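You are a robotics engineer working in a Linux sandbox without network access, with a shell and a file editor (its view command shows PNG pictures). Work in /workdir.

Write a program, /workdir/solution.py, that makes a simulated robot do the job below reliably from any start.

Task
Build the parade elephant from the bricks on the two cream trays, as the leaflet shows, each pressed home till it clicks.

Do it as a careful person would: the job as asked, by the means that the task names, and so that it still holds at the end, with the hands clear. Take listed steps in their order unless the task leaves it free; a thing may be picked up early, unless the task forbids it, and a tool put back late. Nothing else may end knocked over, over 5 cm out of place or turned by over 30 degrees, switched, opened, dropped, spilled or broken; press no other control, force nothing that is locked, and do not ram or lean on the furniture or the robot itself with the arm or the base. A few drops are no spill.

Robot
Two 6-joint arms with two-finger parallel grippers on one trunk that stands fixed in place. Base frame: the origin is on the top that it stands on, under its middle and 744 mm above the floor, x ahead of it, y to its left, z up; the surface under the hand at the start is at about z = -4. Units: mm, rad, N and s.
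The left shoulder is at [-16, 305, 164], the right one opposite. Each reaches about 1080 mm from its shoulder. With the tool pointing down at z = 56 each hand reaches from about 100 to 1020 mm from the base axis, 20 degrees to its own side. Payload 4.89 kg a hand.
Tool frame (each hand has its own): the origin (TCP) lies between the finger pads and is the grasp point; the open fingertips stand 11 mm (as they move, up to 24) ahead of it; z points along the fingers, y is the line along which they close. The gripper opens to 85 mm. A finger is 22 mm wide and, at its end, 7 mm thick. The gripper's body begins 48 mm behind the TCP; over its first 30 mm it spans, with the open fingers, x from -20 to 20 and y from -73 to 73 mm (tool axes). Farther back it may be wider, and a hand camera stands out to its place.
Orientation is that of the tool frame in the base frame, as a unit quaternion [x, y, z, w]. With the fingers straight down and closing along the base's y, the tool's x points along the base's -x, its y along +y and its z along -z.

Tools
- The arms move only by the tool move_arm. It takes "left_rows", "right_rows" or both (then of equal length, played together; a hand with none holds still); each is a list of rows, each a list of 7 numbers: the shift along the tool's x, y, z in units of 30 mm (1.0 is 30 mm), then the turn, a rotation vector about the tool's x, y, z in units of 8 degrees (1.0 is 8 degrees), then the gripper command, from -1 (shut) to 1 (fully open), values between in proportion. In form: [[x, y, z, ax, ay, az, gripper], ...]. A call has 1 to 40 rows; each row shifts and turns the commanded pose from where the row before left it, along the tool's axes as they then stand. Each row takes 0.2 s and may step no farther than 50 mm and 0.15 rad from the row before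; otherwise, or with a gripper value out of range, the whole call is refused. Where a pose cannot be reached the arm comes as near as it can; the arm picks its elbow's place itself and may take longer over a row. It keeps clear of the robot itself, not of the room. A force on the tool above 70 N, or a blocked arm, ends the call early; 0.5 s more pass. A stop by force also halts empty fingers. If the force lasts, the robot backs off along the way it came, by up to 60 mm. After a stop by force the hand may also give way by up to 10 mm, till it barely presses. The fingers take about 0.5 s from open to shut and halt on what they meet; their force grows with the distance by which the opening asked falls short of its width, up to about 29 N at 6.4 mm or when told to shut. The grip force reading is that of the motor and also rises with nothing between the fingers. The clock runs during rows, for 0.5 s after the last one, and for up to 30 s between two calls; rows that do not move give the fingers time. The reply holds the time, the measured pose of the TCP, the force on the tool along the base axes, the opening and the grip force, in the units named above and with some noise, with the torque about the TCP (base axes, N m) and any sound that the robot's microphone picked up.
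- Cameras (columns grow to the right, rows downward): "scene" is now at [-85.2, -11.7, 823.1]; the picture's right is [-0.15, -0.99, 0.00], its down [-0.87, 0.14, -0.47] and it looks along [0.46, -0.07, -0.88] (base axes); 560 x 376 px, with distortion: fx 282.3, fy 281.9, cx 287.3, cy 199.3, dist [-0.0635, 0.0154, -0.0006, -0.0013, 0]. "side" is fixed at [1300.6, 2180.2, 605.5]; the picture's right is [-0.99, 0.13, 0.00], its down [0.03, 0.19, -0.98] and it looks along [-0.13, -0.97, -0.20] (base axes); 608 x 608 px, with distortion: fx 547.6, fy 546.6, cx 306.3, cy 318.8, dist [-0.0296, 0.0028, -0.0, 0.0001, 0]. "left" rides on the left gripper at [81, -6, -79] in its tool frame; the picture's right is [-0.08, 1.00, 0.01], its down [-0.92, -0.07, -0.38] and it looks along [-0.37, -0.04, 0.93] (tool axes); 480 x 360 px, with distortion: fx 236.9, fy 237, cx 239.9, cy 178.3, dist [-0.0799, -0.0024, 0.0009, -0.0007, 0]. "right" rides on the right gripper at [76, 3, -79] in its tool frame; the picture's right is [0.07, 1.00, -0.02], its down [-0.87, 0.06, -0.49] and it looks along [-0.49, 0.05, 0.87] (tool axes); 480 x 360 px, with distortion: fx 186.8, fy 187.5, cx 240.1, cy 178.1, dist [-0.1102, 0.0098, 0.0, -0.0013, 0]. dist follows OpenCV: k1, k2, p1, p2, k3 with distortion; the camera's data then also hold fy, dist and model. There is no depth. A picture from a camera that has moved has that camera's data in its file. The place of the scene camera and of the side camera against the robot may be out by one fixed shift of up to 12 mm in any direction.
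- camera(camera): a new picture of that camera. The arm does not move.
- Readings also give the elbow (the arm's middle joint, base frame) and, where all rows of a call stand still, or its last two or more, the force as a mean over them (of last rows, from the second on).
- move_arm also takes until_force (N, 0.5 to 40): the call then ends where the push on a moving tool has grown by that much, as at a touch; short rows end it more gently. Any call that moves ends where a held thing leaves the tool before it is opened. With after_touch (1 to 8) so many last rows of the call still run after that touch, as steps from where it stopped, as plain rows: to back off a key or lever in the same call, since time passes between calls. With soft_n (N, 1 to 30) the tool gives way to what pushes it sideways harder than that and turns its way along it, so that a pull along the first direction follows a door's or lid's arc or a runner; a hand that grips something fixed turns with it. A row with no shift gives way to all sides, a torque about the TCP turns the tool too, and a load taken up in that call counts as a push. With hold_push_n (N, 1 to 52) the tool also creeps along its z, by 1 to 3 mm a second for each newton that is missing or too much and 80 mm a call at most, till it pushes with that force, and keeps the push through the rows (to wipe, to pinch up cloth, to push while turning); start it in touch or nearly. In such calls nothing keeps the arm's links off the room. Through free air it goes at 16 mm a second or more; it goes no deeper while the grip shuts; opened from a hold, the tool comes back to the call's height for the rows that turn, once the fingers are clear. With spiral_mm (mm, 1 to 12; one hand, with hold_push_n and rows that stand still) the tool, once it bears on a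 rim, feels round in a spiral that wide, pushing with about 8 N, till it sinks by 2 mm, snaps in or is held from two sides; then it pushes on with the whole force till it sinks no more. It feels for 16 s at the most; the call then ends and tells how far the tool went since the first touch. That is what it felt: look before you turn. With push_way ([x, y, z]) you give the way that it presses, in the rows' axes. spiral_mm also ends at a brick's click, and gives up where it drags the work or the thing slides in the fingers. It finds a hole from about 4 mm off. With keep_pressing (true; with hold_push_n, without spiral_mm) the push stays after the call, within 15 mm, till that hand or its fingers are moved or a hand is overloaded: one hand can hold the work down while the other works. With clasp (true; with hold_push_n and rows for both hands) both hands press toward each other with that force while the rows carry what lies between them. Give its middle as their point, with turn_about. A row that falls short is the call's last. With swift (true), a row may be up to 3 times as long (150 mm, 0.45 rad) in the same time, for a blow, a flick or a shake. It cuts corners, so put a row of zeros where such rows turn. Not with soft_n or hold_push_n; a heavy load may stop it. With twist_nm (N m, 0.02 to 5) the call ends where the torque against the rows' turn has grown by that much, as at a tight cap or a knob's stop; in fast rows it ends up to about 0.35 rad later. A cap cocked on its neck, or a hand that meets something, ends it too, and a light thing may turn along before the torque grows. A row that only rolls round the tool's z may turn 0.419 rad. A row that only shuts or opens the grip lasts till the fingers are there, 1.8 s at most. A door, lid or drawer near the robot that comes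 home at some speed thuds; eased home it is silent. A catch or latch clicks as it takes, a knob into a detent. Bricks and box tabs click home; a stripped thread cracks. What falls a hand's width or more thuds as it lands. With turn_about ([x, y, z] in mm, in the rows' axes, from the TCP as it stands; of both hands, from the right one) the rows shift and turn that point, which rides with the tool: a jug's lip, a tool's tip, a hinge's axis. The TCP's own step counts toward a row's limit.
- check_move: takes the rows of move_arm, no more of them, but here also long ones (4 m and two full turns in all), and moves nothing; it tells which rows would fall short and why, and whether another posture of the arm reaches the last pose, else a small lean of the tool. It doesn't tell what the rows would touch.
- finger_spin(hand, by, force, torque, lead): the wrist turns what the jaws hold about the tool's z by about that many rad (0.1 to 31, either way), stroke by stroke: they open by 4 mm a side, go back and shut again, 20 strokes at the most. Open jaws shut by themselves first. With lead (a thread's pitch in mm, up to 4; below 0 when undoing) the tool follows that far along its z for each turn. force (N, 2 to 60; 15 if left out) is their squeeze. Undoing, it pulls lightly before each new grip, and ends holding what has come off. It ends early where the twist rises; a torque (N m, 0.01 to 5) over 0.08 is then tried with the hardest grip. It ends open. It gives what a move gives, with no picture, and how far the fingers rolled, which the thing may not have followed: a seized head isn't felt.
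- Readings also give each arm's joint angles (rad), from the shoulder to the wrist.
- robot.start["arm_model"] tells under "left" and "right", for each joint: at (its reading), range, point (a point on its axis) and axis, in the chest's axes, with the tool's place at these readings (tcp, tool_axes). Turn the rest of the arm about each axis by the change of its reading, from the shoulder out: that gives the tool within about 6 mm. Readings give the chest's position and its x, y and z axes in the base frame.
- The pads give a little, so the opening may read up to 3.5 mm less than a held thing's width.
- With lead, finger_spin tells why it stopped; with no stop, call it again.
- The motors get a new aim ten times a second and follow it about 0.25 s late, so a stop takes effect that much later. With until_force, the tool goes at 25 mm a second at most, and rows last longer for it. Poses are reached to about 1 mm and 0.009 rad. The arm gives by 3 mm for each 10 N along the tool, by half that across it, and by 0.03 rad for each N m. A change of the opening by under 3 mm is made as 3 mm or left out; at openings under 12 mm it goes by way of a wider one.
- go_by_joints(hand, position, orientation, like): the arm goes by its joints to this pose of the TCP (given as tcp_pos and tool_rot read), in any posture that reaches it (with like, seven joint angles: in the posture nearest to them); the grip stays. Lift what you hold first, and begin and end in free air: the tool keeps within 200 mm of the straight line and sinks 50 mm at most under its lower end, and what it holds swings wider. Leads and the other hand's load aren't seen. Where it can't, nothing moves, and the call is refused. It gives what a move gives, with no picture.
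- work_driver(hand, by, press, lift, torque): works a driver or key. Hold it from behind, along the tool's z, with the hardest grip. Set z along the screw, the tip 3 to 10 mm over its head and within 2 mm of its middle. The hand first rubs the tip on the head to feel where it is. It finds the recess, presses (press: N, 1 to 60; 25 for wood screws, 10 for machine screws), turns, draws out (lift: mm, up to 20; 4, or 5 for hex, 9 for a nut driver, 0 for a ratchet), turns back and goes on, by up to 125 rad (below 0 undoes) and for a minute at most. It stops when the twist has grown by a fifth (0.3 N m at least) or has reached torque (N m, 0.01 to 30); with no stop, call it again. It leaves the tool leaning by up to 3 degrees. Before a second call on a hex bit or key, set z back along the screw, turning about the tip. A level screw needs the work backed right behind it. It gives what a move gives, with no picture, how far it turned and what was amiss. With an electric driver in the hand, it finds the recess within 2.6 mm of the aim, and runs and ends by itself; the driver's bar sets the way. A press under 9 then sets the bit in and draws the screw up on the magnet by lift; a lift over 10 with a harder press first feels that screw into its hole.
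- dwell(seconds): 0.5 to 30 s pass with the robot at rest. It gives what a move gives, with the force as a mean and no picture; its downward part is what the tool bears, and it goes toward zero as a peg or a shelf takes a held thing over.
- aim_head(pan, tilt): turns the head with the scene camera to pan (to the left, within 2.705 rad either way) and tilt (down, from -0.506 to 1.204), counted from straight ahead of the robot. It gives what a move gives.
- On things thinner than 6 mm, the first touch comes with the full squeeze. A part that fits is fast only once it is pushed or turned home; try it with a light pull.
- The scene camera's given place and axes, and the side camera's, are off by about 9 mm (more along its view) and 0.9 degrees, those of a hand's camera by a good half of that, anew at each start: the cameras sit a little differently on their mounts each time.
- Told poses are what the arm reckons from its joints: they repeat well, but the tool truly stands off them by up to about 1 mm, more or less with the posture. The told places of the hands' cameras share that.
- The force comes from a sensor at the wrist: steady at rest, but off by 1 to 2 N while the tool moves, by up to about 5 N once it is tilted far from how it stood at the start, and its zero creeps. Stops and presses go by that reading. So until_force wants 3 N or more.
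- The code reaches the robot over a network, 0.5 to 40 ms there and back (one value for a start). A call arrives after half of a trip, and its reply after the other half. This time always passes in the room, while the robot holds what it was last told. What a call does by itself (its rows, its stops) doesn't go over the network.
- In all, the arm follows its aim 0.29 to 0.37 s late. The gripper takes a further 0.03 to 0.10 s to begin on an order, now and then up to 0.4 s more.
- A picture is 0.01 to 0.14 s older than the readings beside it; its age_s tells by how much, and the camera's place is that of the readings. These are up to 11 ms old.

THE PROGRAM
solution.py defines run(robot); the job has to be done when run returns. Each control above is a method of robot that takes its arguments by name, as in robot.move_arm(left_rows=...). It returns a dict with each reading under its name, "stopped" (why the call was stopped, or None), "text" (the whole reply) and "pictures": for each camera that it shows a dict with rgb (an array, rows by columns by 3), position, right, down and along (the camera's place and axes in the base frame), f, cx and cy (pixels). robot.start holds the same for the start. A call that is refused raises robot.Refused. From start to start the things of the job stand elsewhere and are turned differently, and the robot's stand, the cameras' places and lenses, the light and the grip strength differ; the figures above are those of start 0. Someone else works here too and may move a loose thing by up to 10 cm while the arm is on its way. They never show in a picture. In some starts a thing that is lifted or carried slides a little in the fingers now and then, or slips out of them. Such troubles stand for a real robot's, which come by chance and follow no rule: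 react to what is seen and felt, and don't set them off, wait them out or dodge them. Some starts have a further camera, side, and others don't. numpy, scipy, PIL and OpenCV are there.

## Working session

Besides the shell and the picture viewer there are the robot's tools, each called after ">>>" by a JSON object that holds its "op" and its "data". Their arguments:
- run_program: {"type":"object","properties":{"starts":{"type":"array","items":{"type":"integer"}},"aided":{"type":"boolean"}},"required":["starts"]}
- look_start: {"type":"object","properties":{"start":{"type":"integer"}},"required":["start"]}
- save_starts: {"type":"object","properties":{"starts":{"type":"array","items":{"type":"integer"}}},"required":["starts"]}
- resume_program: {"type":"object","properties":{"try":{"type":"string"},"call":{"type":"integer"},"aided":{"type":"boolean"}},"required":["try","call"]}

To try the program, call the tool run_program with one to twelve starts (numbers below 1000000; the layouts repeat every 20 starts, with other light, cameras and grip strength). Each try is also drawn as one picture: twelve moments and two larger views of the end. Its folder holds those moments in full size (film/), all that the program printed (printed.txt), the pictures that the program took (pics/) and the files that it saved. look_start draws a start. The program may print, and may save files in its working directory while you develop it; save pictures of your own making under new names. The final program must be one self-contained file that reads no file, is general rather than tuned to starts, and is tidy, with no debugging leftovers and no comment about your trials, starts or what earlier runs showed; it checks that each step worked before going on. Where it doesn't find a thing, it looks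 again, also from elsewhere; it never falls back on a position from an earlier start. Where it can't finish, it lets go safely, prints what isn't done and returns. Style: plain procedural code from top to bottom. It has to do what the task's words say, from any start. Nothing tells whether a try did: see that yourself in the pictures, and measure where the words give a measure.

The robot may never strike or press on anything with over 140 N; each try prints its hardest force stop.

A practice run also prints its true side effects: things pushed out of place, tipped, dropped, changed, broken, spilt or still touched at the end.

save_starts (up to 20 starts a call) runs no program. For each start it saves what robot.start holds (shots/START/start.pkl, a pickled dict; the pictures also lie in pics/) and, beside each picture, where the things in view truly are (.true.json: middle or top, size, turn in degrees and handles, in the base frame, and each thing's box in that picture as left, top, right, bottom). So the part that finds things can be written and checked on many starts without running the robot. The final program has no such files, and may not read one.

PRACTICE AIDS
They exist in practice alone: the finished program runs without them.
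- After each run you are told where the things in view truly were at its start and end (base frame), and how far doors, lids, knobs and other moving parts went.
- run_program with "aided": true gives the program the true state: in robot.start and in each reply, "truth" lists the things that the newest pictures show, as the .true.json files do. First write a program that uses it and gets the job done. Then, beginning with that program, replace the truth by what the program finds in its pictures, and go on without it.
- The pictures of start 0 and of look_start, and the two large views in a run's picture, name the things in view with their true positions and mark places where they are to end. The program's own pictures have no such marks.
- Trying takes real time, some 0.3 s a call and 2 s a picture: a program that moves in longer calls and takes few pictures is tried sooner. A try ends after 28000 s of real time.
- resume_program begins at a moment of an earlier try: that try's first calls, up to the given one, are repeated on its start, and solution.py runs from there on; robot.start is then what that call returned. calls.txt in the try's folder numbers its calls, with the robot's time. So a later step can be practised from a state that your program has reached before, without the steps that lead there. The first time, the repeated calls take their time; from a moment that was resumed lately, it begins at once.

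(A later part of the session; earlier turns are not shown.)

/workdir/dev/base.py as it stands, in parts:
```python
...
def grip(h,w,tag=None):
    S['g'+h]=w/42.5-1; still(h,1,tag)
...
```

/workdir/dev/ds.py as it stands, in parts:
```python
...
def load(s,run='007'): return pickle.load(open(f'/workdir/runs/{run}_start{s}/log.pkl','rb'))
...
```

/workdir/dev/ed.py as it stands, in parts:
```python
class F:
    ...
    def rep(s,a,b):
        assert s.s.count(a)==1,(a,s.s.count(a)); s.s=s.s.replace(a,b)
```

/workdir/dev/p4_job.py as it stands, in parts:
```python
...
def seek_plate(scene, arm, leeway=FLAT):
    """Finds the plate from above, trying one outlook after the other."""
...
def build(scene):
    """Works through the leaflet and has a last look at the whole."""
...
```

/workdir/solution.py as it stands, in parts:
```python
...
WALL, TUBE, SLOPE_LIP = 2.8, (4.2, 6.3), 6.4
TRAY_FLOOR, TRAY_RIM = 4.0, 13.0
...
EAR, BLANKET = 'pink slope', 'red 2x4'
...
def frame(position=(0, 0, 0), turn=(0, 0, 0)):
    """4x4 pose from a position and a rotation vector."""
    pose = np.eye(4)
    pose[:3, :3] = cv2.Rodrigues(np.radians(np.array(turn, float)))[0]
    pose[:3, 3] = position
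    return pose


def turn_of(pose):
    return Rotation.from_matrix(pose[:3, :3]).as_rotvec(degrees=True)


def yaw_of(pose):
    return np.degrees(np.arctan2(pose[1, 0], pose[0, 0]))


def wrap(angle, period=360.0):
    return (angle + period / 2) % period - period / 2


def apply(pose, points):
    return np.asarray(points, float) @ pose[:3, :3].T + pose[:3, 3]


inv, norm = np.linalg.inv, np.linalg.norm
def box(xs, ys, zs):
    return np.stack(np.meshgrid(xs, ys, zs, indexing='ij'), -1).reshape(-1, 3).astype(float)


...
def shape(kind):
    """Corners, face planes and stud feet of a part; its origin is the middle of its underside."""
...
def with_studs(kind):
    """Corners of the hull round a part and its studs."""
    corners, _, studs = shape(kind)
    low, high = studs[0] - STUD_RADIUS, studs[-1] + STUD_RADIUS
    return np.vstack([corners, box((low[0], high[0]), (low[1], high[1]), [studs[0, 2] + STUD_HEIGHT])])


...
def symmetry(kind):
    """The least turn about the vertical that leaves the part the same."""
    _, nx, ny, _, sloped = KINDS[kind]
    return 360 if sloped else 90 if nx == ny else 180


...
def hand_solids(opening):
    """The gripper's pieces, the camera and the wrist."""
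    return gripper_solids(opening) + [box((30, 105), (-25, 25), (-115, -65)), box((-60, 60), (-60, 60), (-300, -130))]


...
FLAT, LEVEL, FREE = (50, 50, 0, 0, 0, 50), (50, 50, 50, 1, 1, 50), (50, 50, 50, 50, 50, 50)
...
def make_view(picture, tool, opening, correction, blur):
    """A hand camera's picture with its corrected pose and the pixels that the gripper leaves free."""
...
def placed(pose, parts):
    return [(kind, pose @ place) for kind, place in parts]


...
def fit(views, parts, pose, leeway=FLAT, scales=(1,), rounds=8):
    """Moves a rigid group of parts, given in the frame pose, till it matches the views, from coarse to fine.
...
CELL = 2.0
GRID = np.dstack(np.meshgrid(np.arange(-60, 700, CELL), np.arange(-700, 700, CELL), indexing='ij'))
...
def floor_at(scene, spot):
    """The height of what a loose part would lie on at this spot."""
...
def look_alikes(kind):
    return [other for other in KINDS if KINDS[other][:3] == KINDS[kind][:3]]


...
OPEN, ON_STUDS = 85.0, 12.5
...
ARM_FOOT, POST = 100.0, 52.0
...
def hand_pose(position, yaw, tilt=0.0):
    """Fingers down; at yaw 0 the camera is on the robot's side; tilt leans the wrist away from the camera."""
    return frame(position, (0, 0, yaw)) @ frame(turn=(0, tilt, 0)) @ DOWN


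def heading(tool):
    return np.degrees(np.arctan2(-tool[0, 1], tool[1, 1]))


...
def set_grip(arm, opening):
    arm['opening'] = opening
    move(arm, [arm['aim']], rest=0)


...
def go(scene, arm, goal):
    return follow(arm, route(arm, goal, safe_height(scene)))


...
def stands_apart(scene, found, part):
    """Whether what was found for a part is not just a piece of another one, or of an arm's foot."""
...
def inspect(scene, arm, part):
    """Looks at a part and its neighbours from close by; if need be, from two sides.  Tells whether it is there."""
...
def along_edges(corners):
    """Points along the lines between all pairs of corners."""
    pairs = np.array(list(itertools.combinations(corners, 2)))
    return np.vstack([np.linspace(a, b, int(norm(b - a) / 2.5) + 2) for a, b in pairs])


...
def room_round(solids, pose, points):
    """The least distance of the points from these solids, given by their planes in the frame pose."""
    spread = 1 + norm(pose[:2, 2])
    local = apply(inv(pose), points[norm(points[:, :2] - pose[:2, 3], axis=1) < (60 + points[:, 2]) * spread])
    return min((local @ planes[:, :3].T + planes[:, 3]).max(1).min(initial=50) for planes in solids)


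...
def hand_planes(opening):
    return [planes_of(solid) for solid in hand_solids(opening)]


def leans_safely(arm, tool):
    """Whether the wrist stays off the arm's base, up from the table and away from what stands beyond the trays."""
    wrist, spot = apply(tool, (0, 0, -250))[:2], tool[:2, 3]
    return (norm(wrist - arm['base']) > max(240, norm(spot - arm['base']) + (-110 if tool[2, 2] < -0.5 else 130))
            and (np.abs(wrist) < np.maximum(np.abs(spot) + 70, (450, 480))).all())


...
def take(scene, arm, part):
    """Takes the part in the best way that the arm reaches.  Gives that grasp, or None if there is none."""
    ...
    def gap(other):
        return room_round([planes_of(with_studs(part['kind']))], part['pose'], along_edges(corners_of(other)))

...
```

```bash
cd /workdir/dev && cat ed.py && cat > /tmp/e.py <<'E'
from ed import F
with F('p1_model') as f:
    f.rep('''"""Which of a part's own directions ends upward if it is let go with this one upward; its top is the heavier side."""''',
          '''"""Which of a part's own directions ends upward if it is let go with this one upward; it is top-heavy."""''')
    f.rep('''        shade[under] = np.where((inward.min(-1) > WALL) & ((from_tube < TUBE[0]) | (from_tube > TUBE[1])), 9, shade[under])
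''','''        hollow = (inward.min(-1) > WALL) & ((from_tube < TUBE[0]) | (from_tube > TUBE[1]))
        shade[under] = np.where(hollow, 9, shade[under])
''')
    f.rep('''fx=1 / factor, fy=1 / factor, interpolation=cv2.INTER_AREA)
                       for key in ('rgb', 'rays', 'free'))''','''fx=1 / factor, fy=1 / factor,
                                  interpolation=cv2.INTER_AREA) for key in ('rgb', 'rays', 'free'))''')
    f.rep('''suit the picture best: drawing, cover and depth."""''','''suit the picture best, and their depth."""''')
    f.rep('return drawing, cover, depth','return drawing, depth')
    f.rep('drawing, cover, depth = paint','drawing, depth = paint')
    f.rep('''    return pose, np.dot(weights, likenesses) / max(1.0, sum(weights))
''','''    return pose, np.dot(weights, likenesses) / max(1.0, sum(weights))

''')
with F('p2_find') as f:
    f.rep('''        turned = cv2.remap(ridge, ((cells[..., 1::-1] - GRID[0, 0, ::-1]) / CELL).astype(np.float32), None, cv2.INTER_LINEAR)
''','''        pixels = (cells[..., 1::-1] - GRID[0, 0, ::-1]) / CELL
        turned = cv2.remap(ridge, pixels.astype(np.float32), None, cv2.INTER_LINEAR)
''')
    f.rep('''sides = np.array([np.roll(lines[axis], shift, axis) for axis''','''sides = np.array([np.roll(lines[axis], shift, axis)
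                              for axis''')
    f.rep('''    around = cv2.copyMakeBorder(edges, *[border] * 4, cv2.BORDER_CONSTANT)[tuple(slice(s.start, s.stop + 2 * border) for s in area)]
''','''    padded = cv2.copyMakeBorder(edges, *[border] * 4, cv2.BORDER_CONSTANT)
    around = padded[tuple(slice(s.start, s.stop + 2 * border) for s in area)]
''')
    f.rep('''def find_parts(''','''def presumed(scene, kind, spot, yaw):
    """A loose part that is thought to lie here, but has not been seen from close by."""
    return {'kind': kind, 'pose': frame((*spot, floor_at(scene, spot)), (0, 0, yaw)), 'likeness': 0.0, 'tries': 0}


def find_parts(''')
    f.rep('''parts.append({'kind': kind, 'pose': frame((*spot, floor_at(scene, spot)), (0, 0, yaw)), 'likeness': 0.0, 'tries': 0})''',
          '''parts.append(presumed(scene, kind, spot, yaw))''')
    f.rep('''12) * 0.3
    return parts
''','''12) * 0.3
    return parts

''')
with F('p3_move') as f:
    f.rep('''    return make_view(reply['pictures'][arm['name']], arm['tool'],''','''    picture = reply['pictures'][arm['name']]
    return make_view(picture, arm['tool'],''')
with F('p4_job') as f:
    f.rep('''        if error > 0.6 or not go(scene, arm, hand_pose(plate[:3, 3] + (0, 0, 48), bearing + wrap(yaw_of(plate) + 45 - bearing, 90))):
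''','''        over = hand_pose(plate[:3, 3] + (0, 0, 48), bearing + wrap(yaw_of(plate) + 45 - bearing, 90))
        if error > 0.6 or not go(scene, arm, over):
''')
    f.rep('''20 + wider) & (GRID[..., 0] > 10 - wider / 2)
    table &= norm(GRID, axis=-1) > POST''','''20 + wider)
    table &= (GRID[..., 0] > 10 - wider / 2) & (norm(GRID, axis=-1) > POST)''')
    f.rep('''        if known['likeness'] and known['kind'] in look_alikes(part['kind']) and norm((known['pose'] - part['pose'])[:2, 3]) < 7:
''','''        same_spot = norm((known['pose'] - part['pose'])[:2, 3]) < 7
        if known['likeness'] and known['kind'] in look_alikes(part['kind']) and same_spot:
''')
    f.rep('''    for yaw, beyond, height, tilt in [(0, 35, 85, 0), (outward, 55, 80, 15), (outward, 80, 95, 30), (outward, 100, 110, 40),
                                      (70, 20, 85, 0), (-70, 20, 85, 0), (outward + 40, 50, 95, 30), (outward - 40, 50, 95, 30)]:
''','''    outlooks = [(0, 35, 85, 0), (outward, 55, 80, 15), (outward, 80, 95, 30), (outward, 100, 110, 40),
                (70, 20, 85, 0), (-70, 20, 85, 0), (outward + 40, 50, 95, 30), (outward - 40, 50, 95, 30)]
    for yaw, beyond, height, tilt in outlooks:
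''')
    f.rep('''        if len(views) == 2 or any(abs(wrap(heading(view['tool']) - yaw)) < 35 for view in views) or not go(scene, arm, over):
''','''        same_side = any(abs(wrap(heading(view['tool']) - yaw)) < 35 for view in views)
        if len(views) == 2 or same_side or not go(scene, arm, over):
''')
    f.rep('''look_alikes(other['kind']), (*middle, floor_at(scene, middle)))''','''look_alikes(other['kind']),
                                 (*middle, floor_at(scene, middle)))''')
    f.rep('''                other.update(found if found['likeness'] > least and stands_apart(scene, found, other) else {'likeness': 0.0})''',
          '''                there = found['likeness'] > least and stands_apart(scene, found, other)
                other.update(found if there else {'likeness': 0.0})''')
    f.rep('''    points = [apply(pose, along_edges(with_studs(kind))) for kind, pose in parts + placed(scene['plate'], scene['built'])]''',
          '''    parts += placed(scene['plate'], scene['built'])
    points = [apply(pose, along_edges(with_studs(kind))) for kind, pose in parts]''')
    f.rep('''        side = box(np.arange(-half, half, 2), (half - 2, half + 2), scene['table'] + np.array([TRAY_FLOOR + 3, TRAY_RIM]))''',
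          '''        side = box(np.arange(-half, half, 2), (half - 2, half + 2), (TRAY_FLOOR + 3, TRAY_RIM)) + (0, 0, scene['table'])''')
    f.rep('''the best first.  A direct one allows building it in at once."""''','''the best first.  A direct one needs no second grip."""''')
    f.rep('''        depths = (1.2,) if size[2] < 12 or (by_lip and upright) else (6.5, 10.5) if size[2] < 25 else (size[2] - 20, size[2] - 16)
''','''        depths = (6.5, 10.5) if size[2] < 25 else (size[2] - 20, size[2] - 16)
        if size[2] < 12 or (by_lip and upright):
            depths = (1.2,)
''')
    f.rep('''            if not leans_safely(arm, tool) or apply(tool, np.vstack(hand_solids(width + 2 * gap)))[:, 2].min() < floor + 1:
                continue
            room = room_round(hand_planes(width + 2 * gap), tool, points)''','''            opening = width + 2 * gap
            if not leans_safely(arm, tool) or apply(tool, np.vstack(hand_solids(opening)))[:, 2].min() < floor + 1:
                continue
            room = room_round(hand_planes(opening), tool, points)''')
    f.rep('''4 - 4 * sloped and (turn % 180 == 0 or symmetry(kind) == 90)''','''4 - 4 * sloped
                      and (turn % 180 == 0 or symmetry(kind) == 90)''')
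    f.rep('''+ abs(tilt) / 10 + 6 * by_lip
                    + abs(yaw) / 180 + 2 * max(0, 3 - room) + min(''','''+ abs(tilt) / 10
                    + 6 * by_lip + abs(yaw) / 180 + 2 * max(0, 3 - room)
                    + min(''')
    f.rep("""'opening': width + 2 * gap, 'width': width, 'direct'""","""'opening': opening, 'width': width,
                               'direct'""")
    f.rep('''    shift = max((apply(frame(turn=(0, 0, way)), (far, 0, 0)) for way in range(0, 360, 15) for far in (15, 25, 40)), key=room_along)''',
          '''    shifts = [apply(frame(turn=(0, 0, way)), (far, 0, 0)) for way in range(0, 360, 15) for far in (15, 25, 40)]
    shift = max(shifts, key=room_along)''')
    f.rep('''> spot[2] and norm(pose[:2, 3] - camera)''','''> spot[2]
                          and norm(pose[:2, 3] - camera)''')
    f.rep('''        if score > max(likeness + (0.04 if slip[2, 3] > 1.5 + abs(slip[0, 3]) else 0.12), 0.5) and''',
          '''        doubt = 0.04 if slip[2, 3] > 1.5 + abs(slip[0, 3]) else 0.12
        if score > max(likeness + doubt, 0.5) and''')
    f.rep('''    lowest = np.vstack([apply(lying, with_studs(kind)), apply(lean, np.vstack(hand_solids(arm['load']['width'])))])[:, 2].min()''',
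          '''    hand = apply(lean, np.vstack(hand_solids(arm['load']['width'])))
    lowest = np.vstack([apply(lying, with_studs(kind)), hand])[:, 2].min()''')
    f.rep('''        if other is not part and gap(other) < 25 and inspect(scene, arm, other) and take(scene, arm, other) and arm['load']:''',
          '''        in_the_way = other is not part and gap(other) < 25
        if in_the_way and inspect(scene, arm, other) and take(scene, arm, other) and arm['load']:''')
    f.rep('''parts = [part for part in scene['loose'] if kind in (''','''parts = [part for part in scene['loose']
                 if kind in (''')
    f.rep('''(-2, 0), (2, 0), (-1.2, 1),''','''(-2, 0), (2, 0),
          (-1.2, 1),''')
    f.rep('''    pose, likeness = max((fit([view], scene['built'], before, FLAT, scales) for scales in [(1,), (4, 2, 1)]), key=lambda result: result[1])''',
          '''    fits = [fit([view], scene['built'], before, FLAT, scales) for scales in [(1,), (4, 2, 1)]]
    pose, likeness = max(fits, key=lambda result: result[1])''')
    f.rep('''        return apply(inv(scene['plate']) @ arm['tool'] @ load['pose'], shape(kind)[0] * (1, 1, 0)) - apply(place, shape(kind)[0] * (1, 1, 0))''',
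          '''        corners = shape(kind)[0] * (1, 1, 0)
        return apply(inv(scene['plate']) @ arm['tool'] @ load['pose'], corners) - apply(place, corners)''')
    f.rep('''"""Whether the part still sits straight enough, and far enough out for the fingertips to stay off what is below."""''',
          '''"""Whether the part still sits straight, and so far out that the fingertips stay off what is below."""''')
    f.rep('''    tool = min((top @ hand_pose((0, 0, 0), yaw) for yaw in (0, 180)), key=lambda tool: abs(wrap(heading(tool) - heading(arm['aim']))))''',
          '''    tools = [top @ hand_pose((0, 0, 0), yaw) for yaw in (0, 180)]
    tool = min(tools, key=lambda tool: abs(wrap(heading(tool) - heading(arm['aim']))))''')
    f.rep('''place @ frame(spot), 18, force) for spot''','''place @ frame(spot), 18, force)
                       for spot''')
    f.rep('''                end = frame((dict(scene['built'])[BLANKET][0, 3], -26 * np.sign(place[1, 3]), place[2, 3]), turn_of(place))''',
          '''                blanket = dict(scene['built'])[BLANKET]
                end = frame((blanket[0, 3], -26 * np.sign(place[1, 3]), place[2, 3]), turn_of(place))''')
    f.rep('''        spot = arm['tool'][:2, 3]
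        below = {'kind': kind, 'pose': frame((*spot, floor_at(scene, spot)), (0, 0, heading(arm['tool']))), 'likeness': 0.0, 'tries': 0}''',
          '''        below = presumed(scene, kind, arm['tool'][:2, 3], heading(arm['tool']))''')
    f.rep('''# how far above its seat a part stands when it first touches the studs, and when it has gone in
TOUCHING, SUNK = (3.2, 4.7), 2.2''','''# how far above its seat a part stands when it touches the studs, when they have begun to enter it, and when it is in
TOUCHING, ENTERING, SUNK = (3.2, 4.7), 4.0, 2.2''')
    f.rep('''if seen and miss > allowed and allowed < 1.5:''','''if seen and miss > (1.8 if height < ENTERING else allowed) and allowed < 1.5:''')
print('ok')
E
PYTHONPATH=. python3 /tmp/e.py && cd .. && python3 dev/clean.py && awk 'length>120 {print NR": "$0}' solution.py; python3 -c "import solution; print('imports')"
```

```text
class F:
    def __init__(s,n): s.p='/workdir/dev/'+n+'.py'; s.s=open(s.p).read()
    def __enter__(s): return s
    def __exit__(s,t,*a):
        if t is None: open(s.p,'w').write(s.s)
    def between(s,a,b,new):
        i=s.s.index(a); j=s.s.index(b,i) if b else len(s.s); s.s=s.s[:i]+new+s.s[j:]
    def rep(s,a,b):
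        assert s.s.count(a)==1,(a,s.s.count(a)); s.s=s.s.replace(a,b)
ok
1449 lines, longest 120
imports
```

```bash
cd /workdir/dev && grep -n "def build(scene" -A14 p4_job.py && cat > /tmp/e.py <<'E'
from ed import F
with F('p4_job') as f:
    f.rep('''has a last look at the whole."""
''','''has a last look at the whole.  Tells whether every part clicked."""
    all_home = True
''')
    f.rep('''but no click was heard.')
''','''but no click was heard.')
            all_home = False
''')
    f.rep('''    set_grip(arm, OPEN)
    seek_plate(scene, arm)
''','''    set_grip(arm, OPEN)
    seek_plate(scene, arm)
    return all_home
''')
    f.rep('''        build(scene)
        print('The elephant is built.')''','''        print('The elephant is built.' if build(scene) else 'Not done: not every part is surely pressed home.')''')
print('ok')
E
PYTHONPATH=. python3 /tmp/e.py && cd .. && python3 dev/clean.py && python3 - <<'E'
import solution, dis, builtins, types
def walk(c):
    for i in dis.get_instructions(c):
        if i.opname in('LOAD_GLOBAL','LOAD_NAME') and not hasattr(solution,i.argval) and not hasattr(builtins,i.argval): print('UNDEFINED',c.co_name,i.argval)
    for k in c.co_consts:
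        if isinstance(k,types.CodeType): walk(k)
walk(compile(open('solution.py').read(),'s','exec')); print('checked')
E
tail -48 solution.py; grep -n "open(\|truth\|pickle" solution.py; md5sum solution.py; rm -rf dev_bak33; cp -r dev dev_bak33
```

```text
702:def build(scene):
703-    """Works through the leaflet and has a last look at the whole."""
704-    for step, kind, *where in LEAFLET[len(scene['built']) - 1:]:
705-        say('=====', step, kind, *where[:3])
706-        keep(scene)
707-        if not build_in(scene, *next_place(scene)):
708-            print(f'Step {step}: the {kind} sits on its place, but no click was heard.')
709-    arm = min(scene['arms'], key=lambda arm: norm((arm['tool'] - scene['plate'])[:2, 3]))
710-    set_grip(arm, OPEN)
711-    seek_plate(scene, arm)
712-
713-
714-def withdraw(scene, arm):
715-    """Puts down what the hand still holds and takes it clear of the work."""
716-    try:
ok
1451 lines, longest 120
checked
        scene['loose'].append(below)
        if not inspect(scene, arm, below):
            survey(scene)
    raise RuntimeError(f'the {kind} did not go in')


def build(scene):
    """Works through the leaflet and has a last look at the whole.  Tells whether every part clicked."""
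    all_home = True
    for step, kind, *_ in LEAFLET[len(scene['built']) - 1:]:
        if not build_in(scene, *next_place(scene)):
            print(f'Step {step}: the {kind} sits on its place, but no click was heard.')
            all_home = False
    arm = min(scene['arms'], key=lambda arm: norm((arm['tool'] - scene['plate'])[:2, 3]))
    set_grip(arm, OPEN)
    seek_plate(scene, arm)
    return all_home


def withdraw(scene, arm):
    """Puts down what the hand still holds and takes it clear of the work."""
    try:
        if still_held(arm):
            put_by(scene, arm, arm)
    except RuntimeError:
        press(arm, arm['aim'][2, 3] - scene['table'], 4)
        let_go(arm)
    park(arm)


def run(robot):
    scene = {'arms': [make_arm(robot, 'left'), make_arm(robot, 'right')], 'table': 0.0, 'built': alone('base'),
             'trays': {}, 'loose': [], 'surveys': 0, 'false spots': []}
    try:
        for arm in scene['arms']:
            park(arm)
        for _ in range(3):
            for arm in scene['arms']:
                calibrate(scene, arm)
            if np.ptp([arm['table'] for arm in scene['arms']]) < 2:
                break
        survey(scene)
        print('The elephant is built.' if build(scene) else 'Not done: not every part is surely pressed home.')
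    except (RuntimeError, robot.Refused) as trouble:
        missing = [f'{kind} (step {step})' for step, kind, *_ in LEAFLET[len(scene['built']) - 1:]]
        print(f"Stopped: {trouble}.  Not done: {', '.join(missing) or 'the last check'}.")
    for arm in sorted(scene['arms'], key=lambda arm: arm['load'] is not None):
        withdraw(scene, arm)
685:def in_the_open(arm, pose):
706:    out, back = in_the_open(arm, up), in_the_open(arm, over)
7511eaa124c6aadcaef05f0c006d6c85  solution.py
```

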